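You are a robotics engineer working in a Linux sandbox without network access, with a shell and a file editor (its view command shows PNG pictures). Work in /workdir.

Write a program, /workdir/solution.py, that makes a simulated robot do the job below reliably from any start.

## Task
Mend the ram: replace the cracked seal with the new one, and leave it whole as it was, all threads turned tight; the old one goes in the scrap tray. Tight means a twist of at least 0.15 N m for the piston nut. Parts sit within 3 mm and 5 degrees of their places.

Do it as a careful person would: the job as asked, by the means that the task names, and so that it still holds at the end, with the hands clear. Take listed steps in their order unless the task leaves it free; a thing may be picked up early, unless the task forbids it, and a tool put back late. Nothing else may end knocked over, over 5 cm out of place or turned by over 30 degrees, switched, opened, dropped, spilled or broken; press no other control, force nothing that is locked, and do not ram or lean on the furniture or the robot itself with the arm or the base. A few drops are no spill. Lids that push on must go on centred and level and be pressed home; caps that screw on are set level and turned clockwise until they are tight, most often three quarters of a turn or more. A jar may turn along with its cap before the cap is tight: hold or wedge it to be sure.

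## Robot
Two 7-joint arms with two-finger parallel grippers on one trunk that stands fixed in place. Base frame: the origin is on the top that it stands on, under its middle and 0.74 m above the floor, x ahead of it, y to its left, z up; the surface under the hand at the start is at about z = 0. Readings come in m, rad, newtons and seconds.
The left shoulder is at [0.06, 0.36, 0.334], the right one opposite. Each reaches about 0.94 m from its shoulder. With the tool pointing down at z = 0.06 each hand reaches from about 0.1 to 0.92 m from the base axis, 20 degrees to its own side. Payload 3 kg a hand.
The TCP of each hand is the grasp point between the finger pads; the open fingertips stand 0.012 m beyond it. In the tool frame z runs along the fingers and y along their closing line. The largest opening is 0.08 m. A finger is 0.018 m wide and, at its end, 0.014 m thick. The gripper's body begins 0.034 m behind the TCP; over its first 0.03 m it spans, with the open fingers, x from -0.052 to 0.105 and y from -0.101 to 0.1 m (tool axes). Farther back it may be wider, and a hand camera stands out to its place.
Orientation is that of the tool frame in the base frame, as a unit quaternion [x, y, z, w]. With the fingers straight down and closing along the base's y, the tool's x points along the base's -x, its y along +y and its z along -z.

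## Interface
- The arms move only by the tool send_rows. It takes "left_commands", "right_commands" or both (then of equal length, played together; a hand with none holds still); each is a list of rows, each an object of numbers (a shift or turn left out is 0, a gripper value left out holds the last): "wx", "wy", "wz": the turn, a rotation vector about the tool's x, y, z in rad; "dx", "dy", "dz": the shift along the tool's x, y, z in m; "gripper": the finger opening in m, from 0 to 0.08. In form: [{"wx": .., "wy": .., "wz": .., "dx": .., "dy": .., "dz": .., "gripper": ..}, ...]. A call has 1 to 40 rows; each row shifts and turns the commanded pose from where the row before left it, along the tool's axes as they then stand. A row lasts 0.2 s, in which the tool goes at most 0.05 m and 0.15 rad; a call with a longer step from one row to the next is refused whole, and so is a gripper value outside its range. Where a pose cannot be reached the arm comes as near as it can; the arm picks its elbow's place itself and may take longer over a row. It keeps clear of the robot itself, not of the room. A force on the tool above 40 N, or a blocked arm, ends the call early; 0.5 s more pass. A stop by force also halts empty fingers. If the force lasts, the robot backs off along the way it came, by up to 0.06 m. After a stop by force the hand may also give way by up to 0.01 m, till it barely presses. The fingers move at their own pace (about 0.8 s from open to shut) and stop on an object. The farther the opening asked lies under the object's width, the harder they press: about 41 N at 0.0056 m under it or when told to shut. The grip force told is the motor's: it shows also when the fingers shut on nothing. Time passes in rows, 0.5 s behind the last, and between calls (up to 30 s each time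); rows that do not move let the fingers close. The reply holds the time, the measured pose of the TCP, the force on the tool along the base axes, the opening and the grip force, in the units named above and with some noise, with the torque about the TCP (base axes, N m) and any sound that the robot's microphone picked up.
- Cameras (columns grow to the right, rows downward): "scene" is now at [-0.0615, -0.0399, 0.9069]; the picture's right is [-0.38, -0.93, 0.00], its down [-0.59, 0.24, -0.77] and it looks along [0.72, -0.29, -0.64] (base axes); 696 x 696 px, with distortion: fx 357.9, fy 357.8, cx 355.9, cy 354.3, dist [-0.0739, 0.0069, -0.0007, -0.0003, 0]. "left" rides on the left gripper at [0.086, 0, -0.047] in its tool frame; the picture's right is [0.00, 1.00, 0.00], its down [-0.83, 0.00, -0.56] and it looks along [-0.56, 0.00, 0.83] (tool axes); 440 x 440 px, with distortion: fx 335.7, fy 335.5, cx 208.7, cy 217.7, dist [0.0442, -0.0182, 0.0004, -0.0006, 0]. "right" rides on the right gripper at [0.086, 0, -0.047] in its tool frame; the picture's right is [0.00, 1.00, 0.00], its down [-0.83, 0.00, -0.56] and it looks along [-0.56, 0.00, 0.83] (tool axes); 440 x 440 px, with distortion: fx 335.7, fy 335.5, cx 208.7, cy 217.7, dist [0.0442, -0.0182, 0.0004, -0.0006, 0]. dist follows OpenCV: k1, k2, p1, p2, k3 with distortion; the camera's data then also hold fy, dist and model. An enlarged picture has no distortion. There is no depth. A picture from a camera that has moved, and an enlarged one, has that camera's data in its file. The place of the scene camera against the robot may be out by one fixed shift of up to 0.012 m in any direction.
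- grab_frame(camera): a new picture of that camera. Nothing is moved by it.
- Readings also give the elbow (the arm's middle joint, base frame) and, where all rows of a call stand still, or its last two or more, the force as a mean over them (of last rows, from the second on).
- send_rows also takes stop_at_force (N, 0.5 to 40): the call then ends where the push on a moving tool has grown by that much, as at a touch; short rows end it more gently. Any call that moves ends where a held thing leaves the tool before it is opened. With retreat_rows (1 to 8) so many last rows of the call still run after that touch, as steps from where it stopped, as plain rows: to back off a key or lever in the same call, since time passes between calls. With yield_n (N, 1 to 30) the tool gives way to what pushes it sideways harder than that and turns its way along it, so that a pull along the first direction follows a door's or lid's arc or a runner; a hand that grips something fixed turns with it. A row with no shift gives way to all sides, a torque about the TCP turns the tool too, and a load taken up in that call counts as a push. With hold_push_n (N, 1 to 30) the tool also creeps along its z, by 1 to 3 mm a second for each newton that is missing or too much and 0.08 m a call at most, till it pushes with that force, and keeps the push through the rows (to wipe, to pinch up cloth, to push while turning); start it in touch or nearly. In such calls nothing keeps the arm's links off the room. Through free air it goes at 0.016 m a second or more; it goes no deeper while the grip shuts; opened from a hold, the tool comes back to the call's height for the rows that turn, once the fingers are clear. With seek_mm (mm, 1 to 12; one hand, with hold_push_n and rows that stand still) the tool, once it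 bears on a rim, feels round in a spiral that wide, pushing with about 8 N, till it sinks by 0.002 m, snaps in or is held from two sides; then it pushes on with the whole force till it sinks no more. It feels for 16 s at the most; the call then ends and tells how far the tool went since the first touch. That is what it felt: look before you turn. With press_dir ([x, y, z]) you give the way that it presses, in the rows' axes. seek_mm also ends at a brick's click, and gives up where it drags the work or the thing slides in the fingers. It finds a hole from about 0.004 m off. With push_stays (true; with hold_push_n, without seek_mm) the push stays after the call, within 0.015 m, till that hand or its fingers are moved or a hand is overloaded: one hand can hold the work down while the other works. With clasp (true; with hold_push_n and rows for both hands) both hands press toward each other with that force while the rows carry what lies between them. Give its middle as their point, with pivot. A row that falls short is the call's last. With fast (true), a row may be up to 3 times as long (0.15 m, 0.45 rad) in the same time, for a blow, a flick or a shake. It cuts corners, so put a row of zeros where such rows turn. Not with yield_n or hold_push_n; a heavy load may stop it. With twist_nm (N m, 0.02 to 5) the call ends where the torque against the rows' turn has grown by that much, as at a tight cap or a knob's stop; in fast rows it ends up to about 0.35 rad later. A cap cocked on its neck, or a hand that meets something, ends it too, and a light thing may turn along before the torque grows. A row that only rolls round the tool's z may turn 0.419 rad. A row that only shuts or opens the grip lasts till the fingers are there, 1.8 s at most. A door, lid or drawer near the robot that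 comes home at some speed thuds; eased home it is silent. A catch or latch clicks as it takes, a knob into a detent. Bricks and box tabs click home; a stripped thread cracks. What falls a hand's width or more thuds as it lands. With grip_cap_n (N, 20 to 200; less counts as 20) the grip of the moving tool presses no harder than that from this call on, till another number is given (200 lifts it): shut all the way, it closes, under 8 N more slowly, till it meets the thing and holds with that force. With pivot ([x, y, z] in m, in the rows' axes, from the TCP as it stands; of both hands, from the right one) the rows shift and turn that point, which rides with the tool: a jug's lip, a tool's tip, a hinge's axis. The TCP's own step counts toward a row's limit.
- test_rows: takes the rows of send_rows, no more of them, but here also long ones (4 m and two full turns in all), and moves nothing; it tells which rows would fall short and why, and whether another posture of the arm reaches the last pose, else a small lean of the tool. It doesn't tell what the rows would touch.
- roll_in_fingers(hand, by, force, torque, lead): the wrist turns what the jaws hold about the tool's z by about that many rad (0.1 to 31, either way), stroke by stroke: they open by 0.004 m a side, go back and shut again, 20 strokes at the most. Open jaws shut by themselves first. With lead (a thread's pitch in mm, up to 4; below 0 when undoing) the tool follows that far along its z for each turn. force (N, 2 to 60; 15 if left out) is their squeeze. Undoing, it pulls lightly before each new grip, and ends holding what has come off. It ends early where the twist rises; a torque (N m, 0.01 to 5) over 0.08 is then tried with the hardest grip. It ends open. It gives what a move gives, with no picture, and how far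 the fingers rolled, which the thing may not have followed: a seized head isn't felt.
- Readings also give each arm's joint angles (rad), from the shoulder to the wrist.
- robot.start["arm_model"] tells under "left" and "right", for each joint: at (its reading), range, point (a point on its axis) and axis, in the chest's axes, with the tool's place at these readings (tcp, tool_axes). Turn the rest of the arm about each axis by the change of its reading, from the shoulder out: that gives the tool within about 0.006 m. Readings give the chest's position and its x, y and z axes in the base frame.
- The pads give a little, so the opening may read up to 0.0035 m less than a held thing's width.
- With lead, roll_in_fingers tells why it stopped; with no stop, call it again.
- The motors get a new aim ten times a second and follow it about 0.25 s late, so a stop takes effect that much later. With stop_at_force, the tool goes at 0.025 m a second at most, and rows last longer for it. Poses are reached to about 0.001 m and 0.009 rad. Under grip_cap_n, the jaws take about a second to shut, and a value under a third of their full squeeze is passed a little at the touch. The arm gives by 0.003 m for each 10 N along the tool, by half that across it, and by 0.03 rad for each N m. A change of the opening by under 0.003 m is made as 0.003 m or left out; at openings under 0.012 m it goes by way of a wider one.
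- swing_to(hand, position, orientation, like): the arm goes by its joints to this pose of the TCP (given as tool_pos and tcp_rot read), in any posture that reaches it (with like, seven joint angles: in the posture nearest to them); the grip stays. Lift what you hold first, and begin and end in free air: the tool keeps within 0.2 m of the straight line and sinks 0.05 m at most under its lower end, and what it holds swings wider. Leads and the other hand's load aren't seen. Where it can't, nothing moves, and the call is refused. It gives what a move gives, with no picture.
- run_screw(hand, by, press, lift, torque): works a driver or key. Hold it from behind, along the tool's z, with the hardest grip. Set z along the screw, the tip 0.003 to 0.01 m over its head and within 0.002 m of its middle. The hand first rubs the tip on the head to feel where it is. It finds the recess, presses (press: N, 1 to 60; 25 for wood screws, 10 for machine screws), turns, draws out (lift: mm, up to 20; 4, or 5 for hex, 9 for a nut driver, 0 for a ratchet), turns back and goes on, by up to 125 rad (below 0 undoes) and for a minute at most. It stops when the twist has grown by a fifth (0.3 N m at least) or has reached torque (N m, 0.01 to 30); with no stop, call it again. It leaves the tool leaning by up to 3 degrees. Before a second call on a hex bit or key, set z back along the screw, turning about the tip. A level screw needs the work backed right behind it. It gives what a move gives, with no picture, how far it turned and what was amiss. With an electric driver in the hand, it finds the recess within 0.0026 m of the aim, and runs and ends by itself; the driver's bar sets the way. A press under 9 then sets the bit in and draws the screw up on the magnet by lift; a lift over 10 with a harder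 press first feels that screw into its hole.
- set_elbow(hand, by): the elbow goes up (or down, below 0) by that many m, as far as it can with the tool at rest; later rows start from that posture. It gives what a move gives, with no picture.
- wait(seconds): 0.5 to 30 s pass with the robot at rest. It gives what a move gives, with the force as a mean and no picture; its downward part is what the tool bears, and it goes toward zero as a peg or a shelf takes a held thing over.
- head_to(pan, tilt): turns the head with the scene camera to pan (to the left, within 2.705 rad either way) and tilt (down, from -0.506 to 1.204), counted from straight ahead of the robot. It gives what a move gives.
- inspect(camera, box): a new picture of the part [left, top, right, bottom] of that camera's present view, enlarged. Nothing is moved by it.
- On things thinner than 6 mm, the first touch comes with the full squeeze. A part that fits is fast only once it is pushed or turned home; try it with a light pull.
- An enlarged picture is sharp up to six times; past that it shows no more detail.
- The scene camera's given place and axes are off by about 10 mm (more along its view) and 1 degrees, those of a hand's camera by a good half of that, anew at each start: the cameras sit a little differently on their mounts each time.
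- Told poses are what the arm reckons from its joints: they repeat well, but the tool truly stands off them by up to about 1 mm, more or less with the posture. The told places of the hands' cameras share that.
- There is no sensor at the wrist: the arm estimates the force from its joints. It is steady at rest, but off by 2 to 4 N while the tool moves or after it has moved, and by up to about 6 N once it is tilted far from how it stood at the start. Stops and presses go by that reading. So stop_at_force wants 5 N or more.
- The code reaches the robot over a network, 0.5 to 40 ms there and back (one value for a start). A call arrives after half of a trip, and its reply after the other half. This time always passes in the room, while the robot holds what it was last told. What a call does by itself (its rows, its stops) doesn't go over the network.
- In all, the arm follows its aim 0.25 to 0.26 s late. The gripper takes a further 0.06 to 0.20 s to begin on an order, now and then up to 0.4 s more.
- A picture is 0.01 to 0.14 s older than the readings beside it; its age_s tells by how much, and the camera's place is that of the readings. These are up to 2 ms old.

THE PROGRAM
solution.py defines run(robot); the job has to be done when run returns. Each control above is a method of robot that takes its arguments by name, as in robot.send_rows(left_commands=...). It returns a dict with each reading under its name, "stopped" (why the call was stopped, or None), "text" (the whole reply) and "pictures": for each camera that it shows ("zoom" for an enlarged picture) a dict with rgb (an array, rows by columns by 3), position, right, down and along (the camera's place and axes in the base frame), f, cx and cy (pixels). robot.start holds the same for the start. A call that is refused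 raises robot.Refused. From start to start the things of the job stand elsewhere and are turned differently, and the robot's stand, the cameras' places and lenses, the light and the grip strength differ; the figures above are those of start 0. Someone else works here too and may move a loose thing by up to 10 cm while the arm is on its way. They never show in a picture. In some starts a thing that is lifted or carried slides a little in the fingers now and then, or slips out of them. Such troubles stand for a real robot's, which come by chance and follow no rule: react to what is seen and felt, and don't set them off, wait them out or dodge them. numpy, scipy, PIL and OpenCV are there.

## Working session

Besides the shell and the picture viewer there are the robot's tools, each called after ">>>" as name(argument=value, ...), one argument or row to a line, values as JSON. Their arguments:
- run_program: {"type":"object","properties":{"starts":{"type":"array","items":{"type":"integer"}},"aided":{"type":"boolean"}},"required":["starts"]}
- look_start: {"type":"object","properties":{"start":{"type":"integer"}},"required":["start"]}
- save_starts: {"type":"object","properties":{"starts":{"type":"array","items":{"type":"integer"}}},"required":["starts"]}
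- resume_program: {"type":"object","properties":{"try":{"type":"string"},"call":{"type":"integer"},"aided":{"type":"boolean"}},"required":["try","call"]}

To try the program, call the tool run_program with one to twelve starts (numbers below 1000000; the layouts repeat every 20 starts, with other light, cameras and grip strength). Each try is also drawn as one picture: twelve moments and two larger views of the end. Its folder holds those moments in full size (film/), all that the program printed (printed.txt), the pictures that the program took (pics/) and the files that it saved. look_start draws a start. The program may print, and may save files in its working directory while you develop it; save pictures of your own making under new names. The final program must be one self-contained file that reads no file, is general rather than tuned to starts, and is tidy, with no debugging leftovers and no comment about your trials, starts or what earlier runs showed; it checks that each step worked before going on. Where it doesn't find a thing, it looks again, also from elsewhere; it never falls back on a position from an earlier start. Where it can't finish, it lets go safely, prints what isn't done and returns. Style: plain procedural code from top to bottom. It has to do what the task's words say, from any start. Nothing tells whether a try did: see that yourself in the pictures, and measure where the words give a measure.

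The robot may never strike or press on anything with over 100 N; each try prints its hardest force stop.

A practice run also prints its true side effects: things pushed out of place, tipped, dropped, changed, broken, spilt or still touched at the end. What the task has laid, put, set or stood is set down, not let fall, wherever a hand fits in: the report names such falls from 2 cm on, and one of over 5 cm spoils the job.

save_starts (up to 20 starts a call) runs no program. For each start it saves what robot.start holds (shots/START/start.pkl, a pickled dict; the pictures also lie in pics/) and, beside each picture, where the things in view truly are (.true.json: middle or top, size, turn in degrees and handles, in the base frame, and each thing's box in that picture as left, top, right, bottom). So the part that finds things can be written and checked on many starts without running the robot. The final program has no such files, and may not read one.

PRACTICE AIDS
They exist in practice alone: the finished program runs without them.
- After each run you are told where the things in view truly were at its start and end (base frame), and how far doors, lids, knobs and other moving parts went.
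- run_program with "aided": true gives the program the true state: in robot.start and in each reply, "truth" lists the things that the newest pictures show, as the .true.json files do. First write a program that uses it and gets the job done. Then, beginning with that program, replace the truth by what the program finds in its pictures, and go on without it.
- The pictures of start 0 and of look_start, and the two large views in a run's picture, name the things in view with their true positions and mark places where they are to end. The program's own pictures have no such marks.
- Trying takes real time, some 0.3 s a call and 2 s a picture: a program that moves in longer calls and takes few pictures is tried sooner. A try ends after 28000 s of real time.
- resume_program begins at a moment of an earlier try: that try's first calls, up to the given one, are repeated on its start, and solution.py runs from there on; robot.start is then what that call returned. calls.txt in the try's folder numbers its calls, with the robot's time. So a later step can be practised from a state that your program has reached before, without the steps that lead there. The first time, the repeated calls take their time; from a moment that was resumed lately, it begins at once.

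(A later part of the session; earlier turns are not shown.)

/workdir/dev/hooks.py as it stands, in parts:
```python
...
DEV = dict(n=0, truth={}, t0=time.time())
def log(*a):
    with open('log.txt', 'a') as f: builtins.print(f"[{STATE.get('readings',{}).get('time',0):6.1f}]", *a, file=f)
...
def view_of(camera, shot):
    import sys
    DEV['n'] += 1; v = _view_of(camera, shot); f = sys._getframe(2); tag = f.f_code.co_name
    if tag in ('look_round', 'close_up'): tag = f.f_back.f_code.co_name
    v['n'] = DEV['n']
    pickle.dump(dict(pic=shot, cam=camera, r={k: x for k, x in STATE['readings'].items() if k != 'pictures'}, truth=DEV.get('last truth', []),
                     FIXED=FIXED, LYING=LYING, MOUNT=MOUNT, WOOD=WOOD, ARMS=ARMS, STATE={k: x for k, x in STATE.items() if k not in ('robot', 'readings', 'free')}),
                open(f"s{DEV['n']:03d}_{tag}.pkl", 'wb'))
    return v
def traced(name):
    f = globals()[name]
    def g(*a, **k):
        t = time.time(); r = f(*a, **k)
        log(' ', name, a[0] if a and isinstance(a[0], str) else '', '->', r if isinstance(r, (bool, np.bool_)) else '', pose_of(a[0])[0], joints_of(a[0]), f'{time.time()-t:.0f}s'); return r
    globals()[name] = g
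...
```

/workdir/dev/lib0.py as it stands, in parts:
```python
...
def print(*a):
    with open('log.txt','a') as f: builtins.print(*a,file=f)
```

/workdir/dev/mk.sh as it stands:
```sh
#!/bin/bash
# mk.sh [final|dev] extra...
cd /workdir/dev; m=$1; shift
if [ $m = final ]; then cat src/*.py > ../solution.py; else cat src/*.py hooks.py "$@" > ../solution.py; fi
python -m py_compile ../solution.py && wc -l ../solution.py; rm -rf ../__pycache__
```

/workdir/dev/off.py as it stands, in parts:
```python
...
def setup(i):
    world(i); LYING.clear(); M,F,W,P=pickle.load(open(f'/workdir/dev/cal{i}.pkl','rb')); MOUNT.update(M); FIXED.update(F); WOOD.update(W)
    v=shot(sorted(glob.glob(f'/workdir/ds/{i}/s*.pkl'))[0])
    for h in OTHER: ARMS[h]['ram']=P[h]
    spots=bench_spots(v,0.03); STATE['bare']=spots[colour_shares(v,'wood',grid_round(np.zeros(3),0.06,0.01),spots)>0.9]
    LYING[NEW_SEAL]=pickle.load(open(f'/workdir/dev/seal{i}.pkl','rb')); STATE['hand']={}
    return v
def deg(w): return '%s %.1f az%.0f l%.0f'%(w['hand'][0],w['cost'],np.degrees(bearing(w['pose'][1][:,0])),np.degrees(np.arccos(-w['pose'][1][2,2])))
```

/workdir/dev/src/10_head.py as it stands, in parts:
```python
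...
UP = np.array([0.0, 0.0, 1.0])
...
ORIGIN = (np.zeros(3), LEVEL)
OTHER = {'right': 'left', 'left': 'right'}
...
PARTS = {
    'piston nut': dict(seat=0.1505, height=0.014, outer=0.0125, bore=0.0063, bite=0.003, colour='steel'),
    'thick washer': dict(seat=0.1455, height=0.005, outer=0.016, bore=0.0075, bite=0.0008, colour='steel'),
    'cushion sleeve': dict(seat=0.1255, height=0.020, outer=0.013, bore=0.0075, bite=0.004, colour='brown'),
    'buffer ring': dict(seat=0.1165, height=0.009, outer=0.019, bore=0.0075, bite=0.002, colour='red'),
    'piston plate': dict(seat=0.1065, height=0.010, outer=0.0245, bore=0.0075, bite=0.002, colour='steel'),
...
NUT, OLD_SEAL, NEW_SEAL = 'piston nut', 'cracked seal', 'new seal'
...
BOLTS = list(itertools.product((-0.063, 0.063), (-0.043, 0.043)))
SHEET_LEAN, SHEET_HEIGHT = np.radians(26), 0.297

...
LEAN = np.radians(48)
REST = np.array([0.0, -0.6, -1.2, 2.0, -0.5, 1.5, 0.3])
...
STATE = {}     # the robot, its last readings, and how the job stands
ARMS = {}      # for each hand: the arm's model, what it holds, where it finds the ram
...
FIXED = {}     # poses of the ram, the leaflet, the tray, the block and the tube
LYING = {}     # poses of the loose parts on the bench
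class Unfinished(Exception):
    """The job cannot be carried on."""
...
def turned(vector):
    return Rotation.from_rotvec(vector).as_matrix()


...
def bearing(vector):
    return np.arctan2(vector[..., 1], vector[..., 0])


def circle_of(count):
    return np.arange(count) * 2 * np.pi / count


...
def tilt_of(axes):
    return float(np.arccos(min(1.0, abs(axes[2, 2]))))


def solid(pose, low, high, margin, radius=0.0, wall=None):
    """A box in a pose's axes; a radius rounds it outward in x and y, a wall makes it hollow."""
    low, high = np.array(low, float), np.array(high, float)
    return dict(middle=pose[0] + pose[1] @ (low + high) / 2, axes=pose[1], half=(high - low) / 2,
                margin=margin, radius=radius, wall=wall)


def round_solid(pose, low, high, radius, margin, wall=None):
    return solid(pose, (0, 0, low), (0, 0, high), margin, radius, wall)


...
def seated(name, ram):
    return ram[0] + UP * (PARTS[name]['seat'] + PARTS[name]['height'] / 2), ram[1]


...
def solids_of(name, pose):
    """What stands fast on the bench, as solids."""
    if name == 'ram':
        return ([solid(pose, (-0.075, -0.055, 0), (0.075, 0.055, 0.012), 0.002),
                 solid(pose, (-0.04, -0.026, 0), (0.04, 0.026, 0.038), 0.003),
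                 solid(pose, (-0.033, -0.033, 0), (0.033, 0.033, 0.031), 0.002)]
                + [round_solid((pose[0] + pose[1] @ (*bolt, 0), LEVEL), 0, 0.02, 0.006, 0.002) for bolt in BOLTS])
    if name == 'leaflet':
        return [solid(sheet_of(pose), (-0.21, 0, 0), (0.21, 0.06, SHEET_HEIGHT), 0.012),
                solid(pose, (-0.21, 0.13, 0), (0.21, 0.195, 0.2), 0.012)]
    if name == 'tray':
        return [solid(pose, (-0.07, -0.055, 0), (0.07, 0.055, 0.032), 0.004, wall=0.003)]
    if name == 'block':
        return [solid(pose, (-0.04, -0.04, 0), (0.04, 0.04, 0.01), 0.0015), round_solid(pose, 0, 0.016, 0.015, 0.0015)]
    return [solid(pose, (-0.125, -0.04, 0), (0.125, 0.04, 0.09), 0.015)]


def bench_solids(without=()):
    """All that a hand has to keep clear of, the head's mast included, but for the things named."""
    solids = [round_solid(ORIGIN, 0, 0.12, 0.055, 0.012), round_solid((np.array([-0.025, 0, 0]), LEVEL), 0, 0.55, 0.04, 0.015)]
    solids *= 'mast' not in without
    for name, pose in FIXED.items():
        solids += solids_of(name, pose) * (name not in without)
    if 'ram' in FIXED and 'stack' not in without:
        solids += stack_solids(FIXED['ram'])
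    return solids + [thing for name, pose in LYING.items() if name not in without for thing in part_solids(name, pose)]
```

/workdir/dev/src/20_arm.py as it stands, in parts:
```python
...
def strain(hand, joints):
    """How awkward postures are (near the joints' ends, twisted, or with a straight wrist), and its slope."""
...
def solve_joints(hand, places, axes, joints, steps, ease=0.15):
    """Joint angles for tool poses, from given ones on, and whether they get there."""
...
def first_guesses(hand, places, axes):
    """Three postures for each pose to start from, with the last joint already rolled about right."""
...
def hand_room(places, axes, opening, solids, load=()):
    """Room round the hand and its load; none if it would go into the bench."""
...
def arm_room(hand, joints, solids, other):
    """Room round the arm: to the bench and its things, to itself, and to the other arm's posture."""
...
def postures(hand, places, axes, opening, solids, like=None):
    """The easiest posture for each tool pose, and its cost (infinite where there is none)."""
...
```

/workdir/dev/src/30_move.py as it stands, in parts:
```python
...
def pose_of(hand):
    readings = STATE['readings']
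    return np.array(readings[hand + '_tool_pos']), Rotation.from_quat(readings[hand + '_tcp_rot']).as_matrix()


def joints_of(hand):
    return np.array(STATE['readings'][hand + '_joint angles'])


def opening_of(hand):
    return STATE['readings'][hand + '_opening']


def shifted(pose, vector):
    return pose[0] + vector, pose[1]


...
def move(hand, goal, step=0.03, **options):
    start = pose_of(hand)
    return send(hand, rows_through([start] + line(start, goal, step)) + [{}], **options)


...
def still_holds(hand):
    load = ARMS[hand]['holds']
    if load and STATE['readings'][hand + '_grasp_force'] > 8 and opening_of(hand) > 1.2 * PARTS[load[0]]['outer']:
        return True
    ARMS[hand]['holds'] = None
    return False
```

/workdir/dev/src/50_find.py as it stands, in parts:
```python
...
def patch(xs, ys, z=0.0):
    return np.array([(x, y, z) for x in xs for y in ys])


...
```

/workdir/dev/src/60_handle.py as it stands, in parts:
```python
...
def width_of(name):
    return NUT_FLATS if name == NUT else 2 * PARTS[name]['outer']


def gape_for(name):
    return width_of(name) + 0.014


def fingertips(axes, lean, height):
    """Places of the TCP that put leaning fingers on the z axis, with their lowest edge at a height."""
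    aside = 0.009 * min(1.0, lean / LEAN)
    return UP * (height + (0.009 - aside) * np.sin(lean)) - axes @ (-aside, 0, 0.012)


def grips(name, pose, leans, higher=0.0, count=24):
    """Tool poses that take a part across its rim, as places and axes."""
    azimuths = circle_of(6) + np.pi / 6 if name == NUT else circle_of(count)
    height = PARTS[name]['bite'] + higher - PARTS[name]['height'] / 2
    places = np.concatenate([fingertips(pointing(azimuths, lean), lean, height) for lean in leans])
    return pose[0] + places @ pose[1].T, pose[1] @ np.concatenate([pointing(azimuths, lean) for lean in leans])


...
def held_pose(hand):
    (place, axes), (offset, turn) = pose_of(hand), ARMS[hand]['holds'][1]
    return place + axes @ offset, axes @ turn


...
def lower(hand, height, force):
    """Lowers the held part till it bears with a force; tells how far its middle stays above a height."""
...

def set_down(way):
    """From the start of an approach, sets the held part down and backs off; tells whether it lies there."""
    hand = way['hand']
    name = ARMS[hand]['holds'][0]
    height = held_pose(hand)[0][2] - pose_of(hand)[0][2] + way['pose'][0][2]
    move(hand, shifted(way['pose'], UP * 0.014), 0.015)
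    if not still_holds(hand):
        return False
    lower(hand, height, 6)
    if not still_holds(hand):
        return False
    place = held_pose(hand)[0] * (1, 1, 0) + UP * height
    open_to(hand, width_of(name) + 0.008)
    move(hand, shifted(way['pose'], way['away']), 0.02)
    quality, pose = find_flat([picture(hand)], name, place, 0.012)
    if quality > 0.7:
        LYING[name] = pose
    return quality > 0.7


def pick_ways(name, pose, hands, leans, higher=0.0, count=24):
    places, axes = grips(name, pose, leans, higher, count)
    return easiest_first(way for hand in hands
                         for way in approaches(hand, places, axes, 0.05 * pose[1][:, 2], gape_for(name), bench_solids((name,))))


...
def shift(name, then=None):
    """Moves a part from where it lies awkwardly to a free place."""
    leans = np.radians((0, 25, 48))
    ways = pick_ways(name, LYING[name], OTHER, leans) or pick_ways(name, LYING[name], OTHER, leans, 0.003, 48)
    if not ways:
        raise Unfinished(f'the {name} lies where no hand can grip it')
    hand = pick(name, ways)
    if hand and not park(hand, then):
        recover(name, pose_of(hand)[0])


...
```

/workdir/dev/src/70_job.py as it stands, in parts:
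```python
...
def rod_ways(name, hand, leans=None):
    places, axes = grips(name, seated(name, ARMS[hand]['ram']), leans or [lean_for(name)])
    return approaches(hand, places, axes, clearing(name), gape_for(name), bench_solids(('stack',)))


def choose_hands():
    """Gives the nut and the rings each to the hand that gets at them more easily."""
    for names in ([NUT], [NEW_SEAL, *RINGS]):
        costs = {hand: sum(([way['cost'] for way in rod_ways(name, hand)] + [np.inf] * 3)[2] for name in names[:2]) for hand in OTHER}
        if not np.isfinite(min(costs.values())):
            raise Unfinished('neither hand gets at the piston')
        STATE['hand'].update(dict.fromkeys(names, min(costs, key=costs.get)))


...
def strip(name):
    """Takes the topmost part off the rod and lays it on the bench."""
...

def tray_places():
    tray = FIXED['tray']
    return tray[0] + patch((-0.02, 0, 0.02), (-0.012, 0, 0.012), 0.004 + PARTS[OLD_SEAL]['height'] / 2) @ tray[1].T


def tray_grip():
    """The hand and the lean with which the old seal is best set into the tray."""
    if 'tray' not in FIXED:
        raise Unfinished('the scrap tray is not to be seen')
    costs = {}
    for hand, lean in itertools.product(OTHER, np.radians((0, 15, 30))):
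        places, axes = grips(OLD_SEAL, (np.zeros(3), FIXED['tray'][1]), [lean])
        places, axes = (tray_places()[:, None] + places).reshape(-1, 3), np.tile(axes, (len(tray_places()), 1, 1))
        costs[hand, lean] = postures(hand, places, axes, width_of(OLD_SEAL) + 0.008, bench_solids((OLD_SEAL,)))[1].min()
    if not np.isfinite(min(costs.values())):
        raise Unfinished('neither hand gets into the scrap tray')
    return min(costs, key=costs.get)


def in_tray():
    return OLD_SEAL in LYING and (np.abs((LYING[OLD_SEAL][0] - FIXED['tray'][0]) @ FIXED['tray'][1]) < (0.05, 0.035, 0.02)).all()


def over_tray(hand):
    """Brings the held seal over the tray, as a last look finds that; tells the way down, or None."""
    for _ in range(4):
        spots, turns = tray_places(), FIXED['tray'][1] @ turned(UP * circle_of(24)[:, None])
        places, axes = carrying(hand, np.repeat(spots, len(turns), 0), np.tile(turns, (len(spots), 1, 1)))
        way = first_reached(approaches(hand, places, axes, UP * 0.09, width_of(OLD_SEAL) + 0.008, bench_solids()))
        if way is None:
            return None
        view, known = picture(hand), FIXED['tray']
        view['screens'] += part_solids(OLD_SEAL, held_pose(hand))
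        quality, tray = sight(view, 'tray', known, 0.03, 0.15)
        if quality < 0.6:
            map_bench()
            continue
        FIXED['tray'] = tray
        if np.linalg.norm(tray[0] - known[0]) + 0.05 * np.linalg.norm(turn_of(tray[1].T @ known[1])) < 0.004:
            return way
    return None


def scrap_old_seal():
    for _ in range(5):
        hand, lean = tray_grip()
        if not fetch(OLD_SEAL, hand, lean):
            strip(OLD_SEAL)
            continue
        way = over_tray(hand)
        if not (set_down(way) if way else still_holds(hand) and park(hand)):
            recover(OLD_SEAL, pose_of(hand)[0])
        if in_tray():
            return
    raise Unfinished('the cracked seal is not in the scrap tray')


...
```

View /workdir/v/a.png

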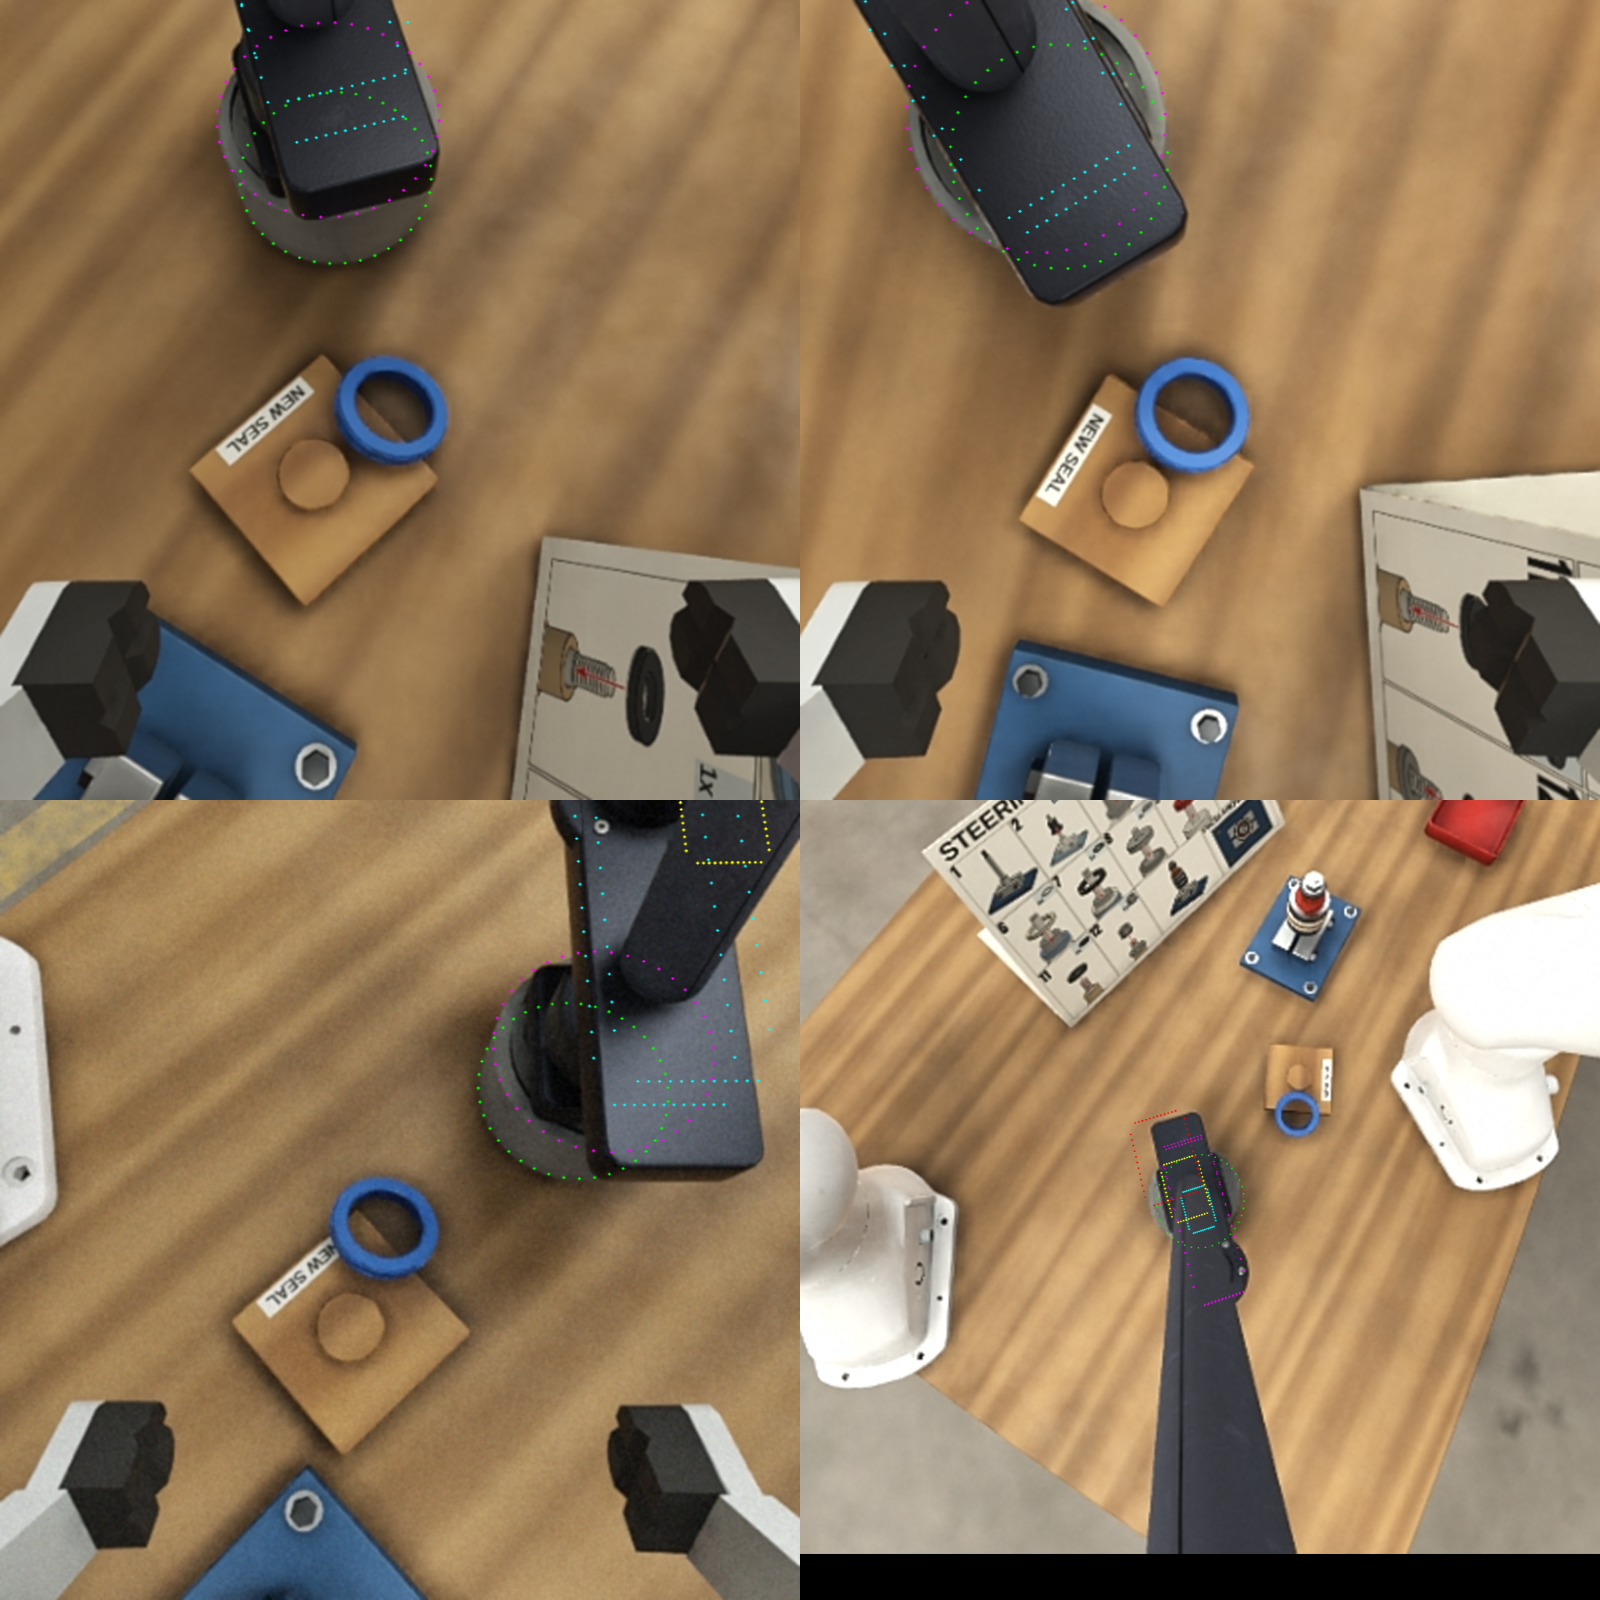

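```bash
cd /workdir && python - <<'E'
p='dev/src/10_head.py'; s=open(p).read()
a=s.index("    solids = [round_solid(ORIGIN, 0, 0.12"); b=s.index("    for name, pose in FIXED.items():")
s=s[:a]+"""    solids = [round_solid(ORIGIN, 0, 0.055, 0.05, 0.005)] + [solid(ORIGIN, low, high, 0.007) for low, high in MAST if 'mast' not in without]
"""+s[b:]
s=s.replace("SHEET_LEAN, SHEET_HEIGHT =","""MAST = [((-0.035, -0.035, 0), (0.035, 0.035, 0.085)), ((-0.11, -0.028, 0.08), (0.075, 0.028, 0.107)),
        ((-0.12, -0.022, 0.1), (0.018, 0.022, 0.4)), ((-0.2, -0.03, 0.4), (-0.015, 0.03, 0.8))]
SHEET_LEAN, SHEET_HEIGHT =""")
s=s.replace("(0.07, 0.055, 0.032), 0.004, wall=0.003)","(0.07, 0.055, 0.032), 0.003, wall=0.003)")
open(p,'w').write(s)
p='dev/src/70_job.py'; s=open(p).read()
s=s.replace("+ [np.inf] * 3)[2] for name","+ [20.0] * 3)[2] for name")
s=s.replace("""        if not np.isfinite(min(costs.values())):
            raise Unfinished('neither hand gets at the piston')
""","")
open(p,'w').write(s)
E
cat > dev/t15.py <<'E'
exec(open('/workdir/dev/off.py').read())
for i in (7,4,1,11):
    v=setup(i)
    pl,ax=grips(NUT,seated(NUT,FIXED['ram']),[0]); print(i,hand_room(pl,ax,0.033,bench_solids(('stack',))))
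    for h in OTHER:
        print(h,[deg(w) for w in rod_ways(NUT,h)])
        for g in first_guesses(h,pl,ax):
            j,ok=solve_joints(h,pl,ax,g,40); print('    ',ok*1,arm_room(h,j,bench_solids(('stack',)),REST),strain(h,j)[0],j[0])
for i in (7,4,11,14,16,6,13,15,19):
    v=setup(i); s=LYING[NEW_SEAL]
    for hi,c in ((0,24),(0.003,48)):
        w=pick_ways(NEW_SEAL,s,OTHER,np.radians((0,25,48)),hi,c); print(i,len(w),[deg(x) for x in w[:5]])
setup(12)
for lean in (0,15,22,30,40,48):
    places, axes = grips(OLD_SEAL, (np.zeros(3), FIXED['tray'][1]), [np.radians(lean)])
    print(lean,[np.sort(postures('right',(tray_places()[:, None] + places+UP*r).reshape(-1, 3), np.tile(axes, (len(tray_places()), 1, 1)),0.057,bench_solids())[1])[[0,3]] for r in (0,0.005,0.01)])
E
python dev/t15.py
```

```text
7 [0.03 0.03 0.03 0.03 0.03 0.03]
right []
     [0 0 0 0 0 0] [0.013 0.03  0.03  0.03  0.03  0.03 ] [2.768 2.465 2.463 2.463 2.463 2.529] [ 0.508 -0.892  0.837  3.007  0.841  0.888  1.55 ]
     [0 0 0 0 0 0] [0.008 0.03  0.03  0.03  0.03  0.002] [2.787 2.517 2.516 2.516 2.515 6.504] [ 0.45  -0.93   0.915  3.007  0.912  0.932  1.503]
     [0 0 0 0 0 0] [0.03  0.029 0.03  0.03  0.03  0.03 ] [4.327 7.988 2.516 2.516 2.516 2.557] [ 1.724 -1.061 -1.086  3.007 -1.072  1.075 -3.542]
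left ['l 0.8 az60 l0', 'l 0.8 az120 l0', 'l 0.9 az0 l0', 'l 0.9 az-180 l0', 'l 1.1 az-60 l0']
     [1 1 0 1 1 1] [0.013 0.013 0.03  0.013 0.013 0.013] [0.025 0.044 2.69  0.041 0.025 0.025] [ 1.323  0.19   0.001  2.304 -0.     0.647  0.277]
     [1 1 0 0 1 1] [ 0.012  0.012 -0.003 -0.085  0.012  0.012] [0.027 0.045 2.771 4.9   0.027 0.027] [ 1.4    0.191 -0.075  2.304  0.023  0.648  0.26 ]
     [1 0 0 1 1 1] [0.014 0.03  0.03  0.014 0.014 0.014] [0.027 4.011 2.699 0.042 0.027 0.027] [ 1.246  0.191  0.078  2.304 -0.024  0.648  0.294]
4 [0.03 0.03 0.03 0.03 0.03 0.03]
right []
     [0 0 0 0 0 0] [0.03 0.03 0.03 0.03 0.03 0.03] [2.462 2.461 2.461 2.461 2.585 2.651] [ 0.575 -0.682  0.005  3.007  0.005  0.657  0.849]
     [0 0 0 0 0 0] [0.03  0.03  0.03  0.007 0.023 0.03 ] [2.501 2.501 2.501 7.988 5.612 2.661] [ 0.353 -0.695  0.368  3.007  0.373  0.684  0.621]
     [0 0 0 0 0 0] [0.029 0.03  0.03  0.03  0.03  0.03 ] [7.987 2.501 2.501 2.501 2.596 5.402] [ 1.582 -1.698 -1.434  3.007 -1.485  1.774 -3.618]
left ['l 0.2 az105 l0', 'l 0.2 az165 l0', 'l 0.2 az45 l0', 'l 0.4 az-15 l0', 'l 0.7 az-75 l0', 'l 1.1 az-135 l0']
     [1 1 1 1 1 1] [0.03  0.028 0.03  0.03  0.03  0.03 ] [0.005 0.592 0.126 0.003 0.003 0.003] [ 1.217  0.416 -0.004  1.954  0.002  0.772  0.938]
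     [1 1 0 1 1 1] [ 0.03   0.022 -0.069  0.03   0.03   0.03 ] [0.01  0.459 3.499 0.009 0.008 0.008] [ 1.34   0.419 -0.134  1.953  0.078  0.774  0.888]
     [0 0 1 1 1 1] [0.004 0.03  0.03  0.03  0.03  0.03 ] [3.92  2.983 0.125 0.009 0.008 0.008] [ 0.084  1.506  1.612  1.849 -1.498  1.592 -3.618]
1 [0.03 0.03 0.03 0.03 0.03 0.03]
right ['r 7.7 az60 l0']
     [0 0 0 0 0 0] [0.03 0.03 0.03 0.03 0.03 0.03] [2.544 2.463 2.463 2.463 2.464 2.726] [ 0.363 -0.554  0.356  3.007  0.326  0.61   1.446]
     [0 0 0 0 0 1] [ 0.03   0.03   0.03   0.03  -0.008  0.03 ] [2.55  2.487 2.487 2.487 7.315 5.071] [ 0.307 -0.563  0.434  3.007  0.396  0.622  1.4  ]
     [0 0 0 0 0 0] [0.03 0.03 0.03 0.03 0.03 0.03] [5.169 2.486 2.487 2.487 2.487 2.728] [ 1.65  -1.38  -1.36   2.965 -1.331  1.419 -3.618]
left ['l 0.2 az120 l0', 'l 0.2 az60 l0', 'l 0.2 az180 l0', 'l 0.3 az-0 l0', 'l 0.6 az-60 l0', 'l 3.3 az-120 l0']
     [1 1 1 1 1 1] [0.03 0.03 0.03 0.03 0.03 0.03] [0.004 0.012 2.213 0.04  0.004 0.004] [ 1.181  0.381  0.     2.01  -0.     0.751  0.136]
     [1 1 1 0 1 1] [ 0.03  0.03  0.03 -0.06  0.03  0.03] [0.009 0.016 1.941 3.919 0.009 0.009] [ 1.303  0.383 -0.127  2.009  0.069  0.753  0.089]
     [1 0 0 1 1 1] [0.03 0.03 0.03 0.03 0.03 0.03] [0.009 3.903 2.74  0.041 0.009 0.009] [ 1.058  0.384  0.128  2.009 -0.07   0.753  0.182]
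11 [0.03 0.03 0.03 0.03 0.03 0.03]
right ['r 3.8 az105 l0']
     [0 0 0 0 0 1] [0.03 0.03 0.03 0.03 0.03 0.03] [2.468 2.466 2.466 2.466 2.528 2.809] [ 0.765 -0.433  0.012  3.007  0.009  0.555  1.032]
     [0 0 0 0 0 1] [ 0.03   0.03   0.03   0.03  -0.013  0.03 ] [2.482 2.48  2.48  2.48  4.604 2.461] [ 0.598 -0.44   0.231  3.007  0.183  0.563  0.915]
     [0 0 0 0 0 1] [0.03 0.03 0.03 0.03 0.03 0.03] [6.62  2.48  2.48  2.48  2.531 4.001] [ 1.96  -1.698 -1.438  2.883 -1.478  1.737 -3.618]
left ['l 0.2 az105 l0', 'l 0.2 az165 l0', 'l 0.2 az45 l0', 'l 0.4 az-15 l0', 'l 0.8 az-75 l0', 'l 1.3 az-135 l0']
     [1 1 1 1 1 1] [0.03 0.03 0.03 0.03 0.03 0.03] [0.015 0.746 0.188 0.014 0.014 0.014] [ 1.17   0.253 -0.002  2.209  0.001  0.68   0.904]
     [1 1 0 1 1 1] [ 0.03   0.03  -0.101  0.03   0.03   0.03 ] [0.018 0.639 3.498 0.017 0.016 0.016] [ 1.267  0.254 -0.099  2.209  0.039  0.68   0.877]
     [0 0 1 1 1 1] [0.024 0.03  0.03  0.03  0.03  0.03 ] [4.06  3.042 0.184 0.017 0.016 0.016] [-0.128  1.528  1.637  2.095 -1.502  1.607 -3.618]
7 9 ['r 1.2 az-128 l27', 'l 1.2 az-128 l27', 'l 2.2 az-139 l33', 'r 2.4 az-139 l33', 'r 3.0 az-117 l22']
7 15 ['r 1.0 az-128 l27', 'l 1.0 az-128 l27', 'l 1.1 az-133 l29', 'r 1.1 az-133 l29', 'r 1.5 az-123 l24']
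4 0 []
4 3 ['r 5.6 az-73 l29', 'r 5.8 az-65 l29', 'r 7.1 az-58 l29']
11 0 []
11 0 []
14 2 ['r 5.6 az138 l26', 'r 7.7 az127 l29']
14 3 ['r 5.1 az133 l27', 'r 5.6 az138 l26', 'r 7.7 az127 l29']
16 2 ['l 2.2 az116 l31', 'r 2.5 az116 l31']
16 4 ['l 2.0 az116 l31', 'r 2.4 az116 l31', 'l 3.0 az110 l30', 'r 3.4 az110 l30']
6 10 ['r 1.9 az-89 l23', 'l 2.0 az-89 l23', 'l 2.0 az27 l23', 'l 2.0 az-105 l23', 'r 2.0 az-105 l23']
6 28 ['l 1.5 az-97 l23', 'r 1.5 az-97 l23', 'r 1.6 az-81 l23', 'r 1.6 az-89 l23', 'l 1.6 az-89 l23']
13 20 ['l 1.8 az36 l44', 'l 1.8 az53 l42', 'l 1.9 az-1 l46', 'r 1.9 az-155 l13', 'r 2.0 az-1 l46']
13 62 ['l 1.3 az45 l43', 'r 1.5 az-162 l10', 'l 1.5 az8 l45', 'l 1.5 az36 l44', 'l 1.5 az-162 l10']
15 12 ['l 1.8 az165 l0', 'r 1.9 az165 l0', 'l 2.0 az150 l0', 'r 2.1 az150 l0', 'l 2.1 az-165 l0']
15 26 ['l 1.5 az158 l0', 'r 1.6 az158 l0', 'l 1.7 az165 l0', 'r 1.8 az165 l0', 'l 1.9 az-172 l0']
19 14 ['r 0.4 az-90 l0', 'l 0.8 az-90 l0', 'r 1.5 az-75 l25', 'r 1.5 az-90 l25', 'r 1.7 az-105 l25']
19 32 ['r 0.4 az-90 l0', 'r 0.6 az-98 l0', 'r 0.7 az-83 l0', 'l 0.8 az-90 l0', 'l 0.9 az-98 l0']
0 [array([inf, inf]), array([inf, inf]), array([inf, inf])]
15 [array([2.117,   inf]), array([2.101, 4.197]), array([1.808, 1.956])]
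22 [array([2.058,   inf]), array([2.049, 2.319]), array([1.847, 1.98 ])]
30 [array([inf, inf]), array([2.117, 2.562]), array([2.01 , 2.165])]
40 [array([inf, inf]), array([2.264, 3.279]), array([2.034, 2.573])]
48 [array([inf, inf]), array([inf, inf]), array([2.222,   inf])]
```

```bash
cd /workdir && python - <<'E'
p='dev/src/60_handle.py'; s=open(p).read()
s=s.replace("""    aside = 0.009 * min(1.0, lean / LEAN)
    return UP * (height + (0.009 - aside) * np.sin(lean)) - axes @ (-aside, 0, 0.012)""","""    aside = 0.009 * min(1.0, lean / LEAN)
    return UP * (height + (0.009 - abs(aside)) * abs(np.sin(lean))) - axes @ (-aside, 0, 0.012)""")
open(p,'w').write(s)
E
cat > dev/t15.py <<'E'
exec(open('/workdir/dev/off.py').read())
for i in (7,4,11,14,16):
    v=setup(i); s=LYING[NEW_SEAL]
    print(i,s[0],np.degrees(tilt_of(s[1])),np.degrees(bearing(s[1][:,2])))
    for hi in (0,0.003):
      for lean in (-24,-12,0,12,24,36,48,60):
        w=pick_ways(NEW_SEAL,s,OTHER,np.radians((lean,)),hi,48)
        pl,ax=grips(NEW_SEAL,s,np.radians((lean,)),hi,48); hr=hand_room(pl,ax,gape_for(NEW_SEAL),bench_solids((NEW_SEAL,))); h2=hand_room(pl+0.05*s[1][:,2],ax,gape_for(NEW_SEAL),bench_solids((NEW_SEAL,)))
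        print('  ',hi,lean,(hr>0).sum(),((hr>0)&(h2>0)).sum(),'%.4f'%np.minimum(hr,h2).max(),len(w),[deg(x) for x in w[:4]])
E
python dev/t15.py
```

```text
7 [ 0.171 -0.012  0.017] 27.192541881408534 -107.99948460836175
   0 -24 2 1 0.0038 2 ['r 3.9 az46 l12', 'l 4.3 az46 l12']
   0 -12 1 1 0.0038 0 []
   0 0 1 1 0.0001 1 ['r 7.4 az107 l27']
   0 12 0 0 -0.0070 0 []
   0 24 2 1 0.0038 2 ['r 4.5 az-134 l12', 'l 5.4 az-134 l12']
   0 36 4 3 0.0123 6 ['l 1.5 az-131 l17', 'r 1.7 az-131 l17', 'l 1.8 az-137 l20', 'r 2.1 az-137 l20']
   0 48 5 5 0.0125 10 ['r 1.2 az-128 l27', 'l 1.2 az-133 l29', 'l 1.2 az-128 l27', 'r 1.2 az-133 l29']
   0 60 6 5 0.0125 10 ['r 1.0 az-129 l40', 'l 1.1 az-129 l40', 'r 1.1 az-125 l37', 'l 1.3 az-125 l37']
   0.003 -24 2 1 0.0032 2 ['r 4.0 az46 l12', 'l 4.4 az46 l12']
   0.003 -12 2 2 0.0047 2 ['r 5.1 az118 l21', 'r 5.2 az125 l22']
   0.003 0 3 3 0.0103 3 ['r 6.2 az122 l27', 'r 6.3 az115 l27', 'r 7.3 az107 l27']
   0.003 12 1 0 -0.0062 0 []
   0.003 24 2 1 0.0032 2 ['r 4.7 az-134 l12', 'l 5.4 az-134 l12']
   0.003 36 4 3 0.0140 6 ['l 1.4 az-131 l17', 'r 1.6 az-131 l17', 'l 1.9 az-137 l20', 'r 2.2 az-137 l20']
   0.003 48 5 5 0.0144 10 ['r 1.0 az-128 l27', 'l 1.0 az-128 l27', 'l 1.1 az-133 l29', 'r 1.1 az-133 l29']
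   0.003 60 5 5 0.0149 10 ['r 0.8 az-129 l40', 'r 0.9 az-125 l37', 'l 0.9 az-129 l40', 'l 1.1 az-125 l37']
4 [ 0.055 -0.138  0.018] 28.573599573870133 159.44129119970083
   0 -24 6 6 0.0155 0 []
   0 -12 4 4 0.0142 0 []
   0 0 1 1 0.0038 1 ['r 7.0 az-58 l29']
   0 12 1 1 0.0035 0 []
   0 24 6 6 0.0112 0 []
   0 36 7 6 0.0160 3 ['r 7.6 az132 l19', 'r 8.4 az144 l12', 'r 8.5 az138 l16']
   0 48 7 7 0.0155 0 []
   0 60 9 7 0.0155 0 []
   0.003 -24 8 8 0.0181 0 []
   0.003 -12 6 6 0.0170 0 []
   0.003 0 3 3 0.0153 3 ['r 5.6 az-73 l29', 'r 5.8 az-65 l29', 'r 7.1 az-58 l29']
   0.003 12 1 1 0.0038 0 []
   0.003 24 8 8 0.0122 0 []
   0.003 36 9 9 0.0186 3 ['r 7.3 az150 l9', 'r 7.3 az132 l19', 'r 8.0 az144 l12']
   0.003 48 8 8 0.0181 0 []
   0.003 60 8 7 0.0181 0 []
11 [ 0.132 -0.007  0.016] 25.48831755157117 118.03134659691825
   0 -24 2 2 0.0044 1 ['l 4.4 az-24 l17']
   0 -12 0 0 -0.0061 0 []
   0 0 0 0 -0.0164 0 []
   0 12 0 0 -0.0067 0 []
   0 24 0 0 -0.0061 0 []
   0 36 0 0 -0.0086 0 []
   0 48 0 0 -0.0069 0 []
   0 60 3 0 -0.0044 0 []
   0.003 -24 4 4 0.0069 1 ['l 4.5 az-24 l17']
   0.003 -12 0 0 -0.0040 0 []
   0.003 0 0 0 -0.0124 0 []
   0.003 12 0 0 -0.0070 0 []
   0.003 24 0 0 -0.0050 0 []
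   0.003 36 0 0 -0.0080 0 []
   0.003 48 0 0 -0.0068 0 []
   0.003 60 3 0 -0.0039 0 []
14 [ 0.078 -0.1    0.016] 23.137624702148184 146.8835131036878
   0 -24 9 7 0.0108 6 ['r 3.8 az-71 l16', 'r 4.0 az-64 l13', 'r 4.1 az-77 l19', 'r 4.3 az-57 l11']
   0 -12 6 4 0.0023 0 []
   0 0 0 0 -0.0152 0 []
   0 12 0 0 -0.0161 0 []
   0 24 0 0 -0.0090 0 []
   0 36 2 0 -0.0015 0 []
   0 48 11 9 0.0068 3 ['r 5.3 az133 l27', 'r 5.6 az138 l26', 'r 7.7 az127 l29']
   0 60 14 10 0.0105 8 ['l 1.8 az149 l37', 'l 2.2 az144 l37', 'l 2.6 az140 l38', 'l 2.6 az154 l37']
   0.003 -24 11 10 0.0134 7 ['r 3.6 az-71 l16', 'r 3.8 az-64 l13', 'r 3.8 az-77 l19', 'r 4.2 az-57 l11']
   0.003 -12 7 6 0.0031 0 []
   0.003 0 0 0 -0.0161 0 []
   0.003 12 0 0 -0.0167 0 []
   0.003 24 0 0 -0.0097 0 []
   0.003 36 2 0 -0.0022 0 []
   0.003 48 14 12 0.0058 3 ['r 5.1 az133 l27', 'r 5.6 az138 l26', 'r 7.7 az127 l29']
   0.003 60 15 11 0.0132 8 ['l 1.6 az149 l37', 'l 2.0 az144 l37', 'l 2.3 az154 l37', 'l 2.3 az140 l38']
16 [0.172 0.01  0.013] 18.365325038724 100.0737046198214
   0 -24 0 0 -0.0037 0 []
   0 -12 2 2 0.0077 1 ['r 2.9 az-126 l13']
   0 0 2 2 0.0072 0 []
   0 12 5 5 0.0101 7 ['r 2.8 az-131 l28', 'l 2.9 az-131 l28', 'l 3.0 az-124 l29', 'l 3.1 az-116 l29']
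   0 24 0 0 -0.0022 0 []
   0 36 1 1 0.0003 2 ['l 3.0 az118 l20', 'r 3.2 az118 l20']
   0 48 2 2 0.0048 4 ['l 2.2 az116 l31', 'r 2.5 az116 l31', 'l 2.8 az110 l30', 'r 3.3 az110 l30']
   0 60 4 3 0.0087 0 []
   0.003 -24 0 0 -0.0017 0 []
   0.003 -12 2 2 0.0088 0 []
   0.003 0 4 4 0.0099 0 []
   0.003 12 10 10 0.0128 14 ['r 2.3 az-139 l27', 'l 2.5 az-139 l27', 'r 2.6 az-131 l28', 'l 2.6 az-131 l28']
   0.003 24 3 3 0.0021 0 []
   0.003 36 1 1 0.0009 2 ['l 2.8 az118 l20', 'r 3.0 az118 l20']
   0.003 48 2 2 0.0054 4 ['l 2.0 az116 l31', 'r 2.4 az116 l31', 'l 3.0 az110 l30', 'r 3.4 az110 l30']
   0.003 60 4 3 0.0101 0 []
```

```bash
cd /workdir && python - <<'E'
p='dev/src/60_handle.py'; s=open(p).read()
s=s.replace("""    leans = np.radians((0, 25, 48))
    ways = pick_ways(name, LYING[name], OTHER, leans) or pick_ways(name, LYING[name], OTHER, leans, 0.003, 48)
""","""    ways = pick_ways(name, LYING[name], OTHER, np.radians(np.arange(-24, 61, 12)), 0.001, 48)
""")
s=s.replace('''def set_down(way):
    """From the start of an approach, sets the held part down and backs off; tells whether it lies there."""
    hand = way['hand']
    name = ARMS[hand]['holds'][0]
    height = held_pose(hand)[0][2] - pose_of(hand)[0][2] + way['pose'][0][2]
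    move(hand, shifted(way['pose'], UP * 0.014), 0.015)
    if not still_holds(hand):
        return False
    lower(hand, height, 6)
    if not still_holds(hand):
        return False
    place = held_pose(hand)[0] * (1, 1, 0) + UP * height
''','''def set_down(way, floor=0.0):
    """From the start of an approach, sets the held part down and backs off; tells whether it lies there."""
    hand = way['hand']
    name = ARMS[hand]['holds'][0]
    height = held_pose(hand)[0][2] - pose_of(hand)[0][2] + way['pose'][0][2]
    move(hand, shifted(way['pose'], UP * 0.014), 0.015, stop_at_force=12 if floor else 40)
    if not still_holds(hand):
        return False
    lower(hand, height, 6)
    if not still_holds(hand):
        return False
    place = held_pose(hand)[0] * (1, 1, 0) + UP * (floor + PARTS[name]['height'] / 2)
''')
s=s.replace("0.015, stop_at_force=12 if floor else 40)","0.015, stop_at_force=12)")
open(p,'w').write(s)
p='dev/src/70_job.py'; s=open(p).read()
a=s.index("def tray_places"); b=s.index("def in_tray")
s=s[:a]+'''def tray_places():
    """Places for the old seal in the tray, and what it costs to let go a little above the floor."""
    tray = FIXED['tray']
    places = np.concatenate([patch((-0.025, 0, 0.025), (-0.012, 0, 0.012), rise) for rise in (0, 0.008)])
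    return tray[0] + places @ tray[1].T + UP * (TRAY_FLOOR + PARTS[OLD_SEAL]['height'] / 2), 250 * places[:, 2]


def tray_grip():
    """The hand and the lean with which the old seal is best set into the tray."""
    if 'tray' not in FIXED:
        raise Unfinished('the scrap tray is not to be seen')
    costs, (spots, extra) = {}, tray_places()
    for hand, lean in itertools.product(OTHER, np.radians((0, 16, 32))):
        places, axes = grips(OLD_SEAL, (np.zeros(3), FIXED['tray'][1]), [lean])
        cost = postures(hand, (spots[:, None] + places).reshape(-1, 3), np.tile(axes, (len(spots), 1, 1)),
                        width_of(OLD_SEAL) + 0.008, bench_solids((OLD_SEAL,)))[1]
        costs[hand, lean] = np.minimum(np.sort(cost + np.repeat(extra, len(places)))[:4], 20).sum()
    return min(costs, key=costs.get)


'''+s[b:]
s=s.replace("""        spots, turns = tray_places(), FIXED['tray'][1] @ turned(UP * circle_of(24)[:, None])""","""        (spots, extra), turns = tray_places(), FIXED['tray'][1] @ turned(UP * circle_of(24)[:, None])""")
s=s.replace("width_of(OLD_SEAL) + 0.008, bench_solids()))","width_of(OLD_SEAL) + 0.008, bench_solids(), np.repeat(extra, len(turns))))")
s=s.replace("set_down(way) if way else","set_down(way, TRAY_FLOOR) if way else")
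open(p,'w').write(s)
p='dev/src/10_head.py'; s=open(p).read()
s=s.replace("SHEET_LEAN, SHEET_HEIGHT = np.radians(26), 0.297","SHEET_LEAN, SHEET_HEIGHT, TRAY_FLOOR = np.radians(26), 0.297, 0.004")
open(p,'w').write(s)

s=open('dev/hooks.py').read()
a=s.index('def traced')
s=s[:a]+'''def brief(x):
    if isinstance(x, (bool, np.bool_, str, int, type(None))): return str(x)
    if isinstance(x, (float, np.floating)): return f'{x:.4f}'
    if isinstance(x, np.ndarray): return str(x) if x.shape == (3,) else (f'tilt{np.degrees(tilt_of(x)):.0f}' if x.shape == (3, 3) else '')
    if isinstance(x, dict): return (f"<{x['hand']} c{x['cost']:.1f} az{np.degrees(bearing(x['pose'][1][:,0])):.0f} l{np.degrees(np.arccos(np.clip(-x['pose'][1][2,2],-1,1))):.0f} {x['pose'][0]}>" if 'away' in x else f"#{x['n']}" if 'n' in x else '')
    if isinstance(x, (list, tuple)): return '(' + ' '.join(brief(y) for y in x[:2]) + (f' ..{len(x)})' if len(x) > 2 else ')')
    return ''
def true_of(name):
    t = DEV['truth'].get(name)
    return f"TRUE {t['centre']} y{t['yaw']} t{t.get('tilt')}" if t and 'centre' in t else ''
DEV['depth'] = 0
def traced(name, enter=False):
    f = globals()[name]
    def g(*a, **k):
        if enter: log(' ' * DEV['depth'] + name, *[brief(x) for x in a], f"@{DEV.get('calls', 0)}")
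        t = time.time(); DEV['depth'] += 1
        try: r = f(*a, **k)
        finally: DEV['depth'] -= 1
        part = [x for x in a if isinstance(x, str) and x in PARTS]; hand = [x for x in a if isinstance(x, str) and x in OTHER]
        if hand and not part and ARMS[hand[0]]['holds']: part = [ARMS[hand[0]]['holds'][0]]
        rd = STATE['readings']
        log(' ' * DEV['depth'] + name, *([] if enter else [brief(x) for x in a[:3]]), '->', brief(r), true_of(part[0]) if part else '',
            f"p{pose_of(hand[0])[0]} op{opening_of(hand[0])} F{rd[hand[0] + '_contact_force']}" if hand else '', f'{time.time()-t:.0f}s' if time.time() - t > 3 else '')
        return r
    globals()[name] = g
for _n in ('swing', 'find_flat', 'find_lying', 'find_held', 'find_on_rod', 'find_rod', 'close_on', 'lower', 'first_reached', 'set_down', 'spot', 'calibrate', 'tray_grip', 'is_seated', 'thread_on', 'line_up', 'screw_tight', 'look_closely'): traced(_n)
for _n in ('survey', 'strip', 'mount', 'scrap_old_seal', 'search', 'recover', 'shift', 'pick', 'park', 'put_on', 'pull_off', 'over_tray'): traced(_n, True)
_travel = travel
def travel(hand, goal, joints):
    r = _travel(hand, goal, joints)
    if not r: log(' ' * DEV['depth'] + 'TRAVEL FAILED', hand, goal[0], joints, 'at', pose_of(hand)[0], joints_of(hand))
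    return r
_run = run
def run(robot):
    try: _run(robot)
    except Exception:
        log(traceback.format_exc()); builtins.print(traceback.format_exc()[-600:])
    log('END', f'{time.time()-DEV["t0"]:.0f}s real', DEV.get('calls'), 'calls', DEV['n'], 'pictures')
'''
s=s.replace("if tag in ('look_round', 'close_up'): tag = f.f_back.f_code.co_name","if tag in ('look_round', 'close_up'): tag = f.f_back.f_code.co_name\n    tag = tag.strip('<>')")
open('dev/hooks.py','w').write(s)
E
dev/mk.sh dev
```

```text
1755 ../solution.py
```

>>> run_program(
  starts=[0],
  aided=true,
)

```text
start 0: the program ran to its end; ended at 338 s after 98 calls; force stops 0; side effects: ram nut is still touched; picture: runs/017_start0/film.png
truly, at the start (base frame, m): piston body middle [0.55, -0.06, 0.083], turned 0.0 degrees; guide ring middle [0.55, -0.06, 0.072], turned 0.0 degrees; backing ring middle [0.55, -0.06, 0.079], turned 0.0 degrees; new seal middle [0.52, -0.183, 0.005], turned -76.0 degrees; backing ring middle [0.55, -0.06, 0.095], turned 0.0 degrees; guide ring middle [0.55, -0.06, 0.102], turned 0.0 degrees; piston plate middle [0.55, -0.06, 0.112], turned 0.0 degrees; buffer ring middle [0.55, -0.06, 0.121], turned 0.0 degrees; cushion sleeve middle [0.55, -0.06, 0.135], turned 0.0 degrees; thick washer middle [0.55, -0.06, 0.148], turned 0.0 degrees; piston nut middle [0.55, -0.06, 0.157], turned 0.0 degrees; cracked seal middle [0.55, -0.06, 0.087], turned 0.0 degrees; ram scrap top [0.828, -0.108, 0.004], turned 26.0 degrees; leaflet middle [0.569, 0.271, 0.133], turned 18.0 degrees
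truly, at the end (base frame, m): piston body middle [0.55, -0.06, 0.083], turned 0.0 degrees; guide ring middle [0.55, -0.06, 0.072], turned 0.0 degrees; backing ring middle [0.55, -0.06, 0.079], turned 0.0 degrees; new seal middle [0.52, -0.183, 0.005], turned -76.0 degrees; backing ring middle [0.55, -0.06, 0.095], turned 0.0 degrees; guide ring middle [0.55, -0.06, 0.102], turned 0.0 degrees; piston plate middle [0.55, -0.06, 0.112], turned 0.0 degrees; buffer ring middle [0.55, -0.06, 0.121], turned 0.0 degrees; cushion sleeve middle [0.55, -0.06, 0.136], turned 0.0 degrees; thick washer middle [0.55, -0.06, 0.148], turned 0.0 degrees; piston nut middle [0.55, -0.06, 0.187], turned 1.0 degrees; cracked seal middle [0.55, -0.06, 0.087], turned 0.0 degrees; ram scrap top [0.828, -0.108, 0.004], turned 26.0 degrees; seal block middle [0.293, 0.023, 0.008], turned -35.0 degrees; scrap tray middle [0.828, -0.108, 0.016], turned 26.0 degrees; leaflet middle [0.569, 0.271, 0.133], turned 18.0 degrees
Not done: there is no place to set the piston nut down.
The left hand stays where it is.
```

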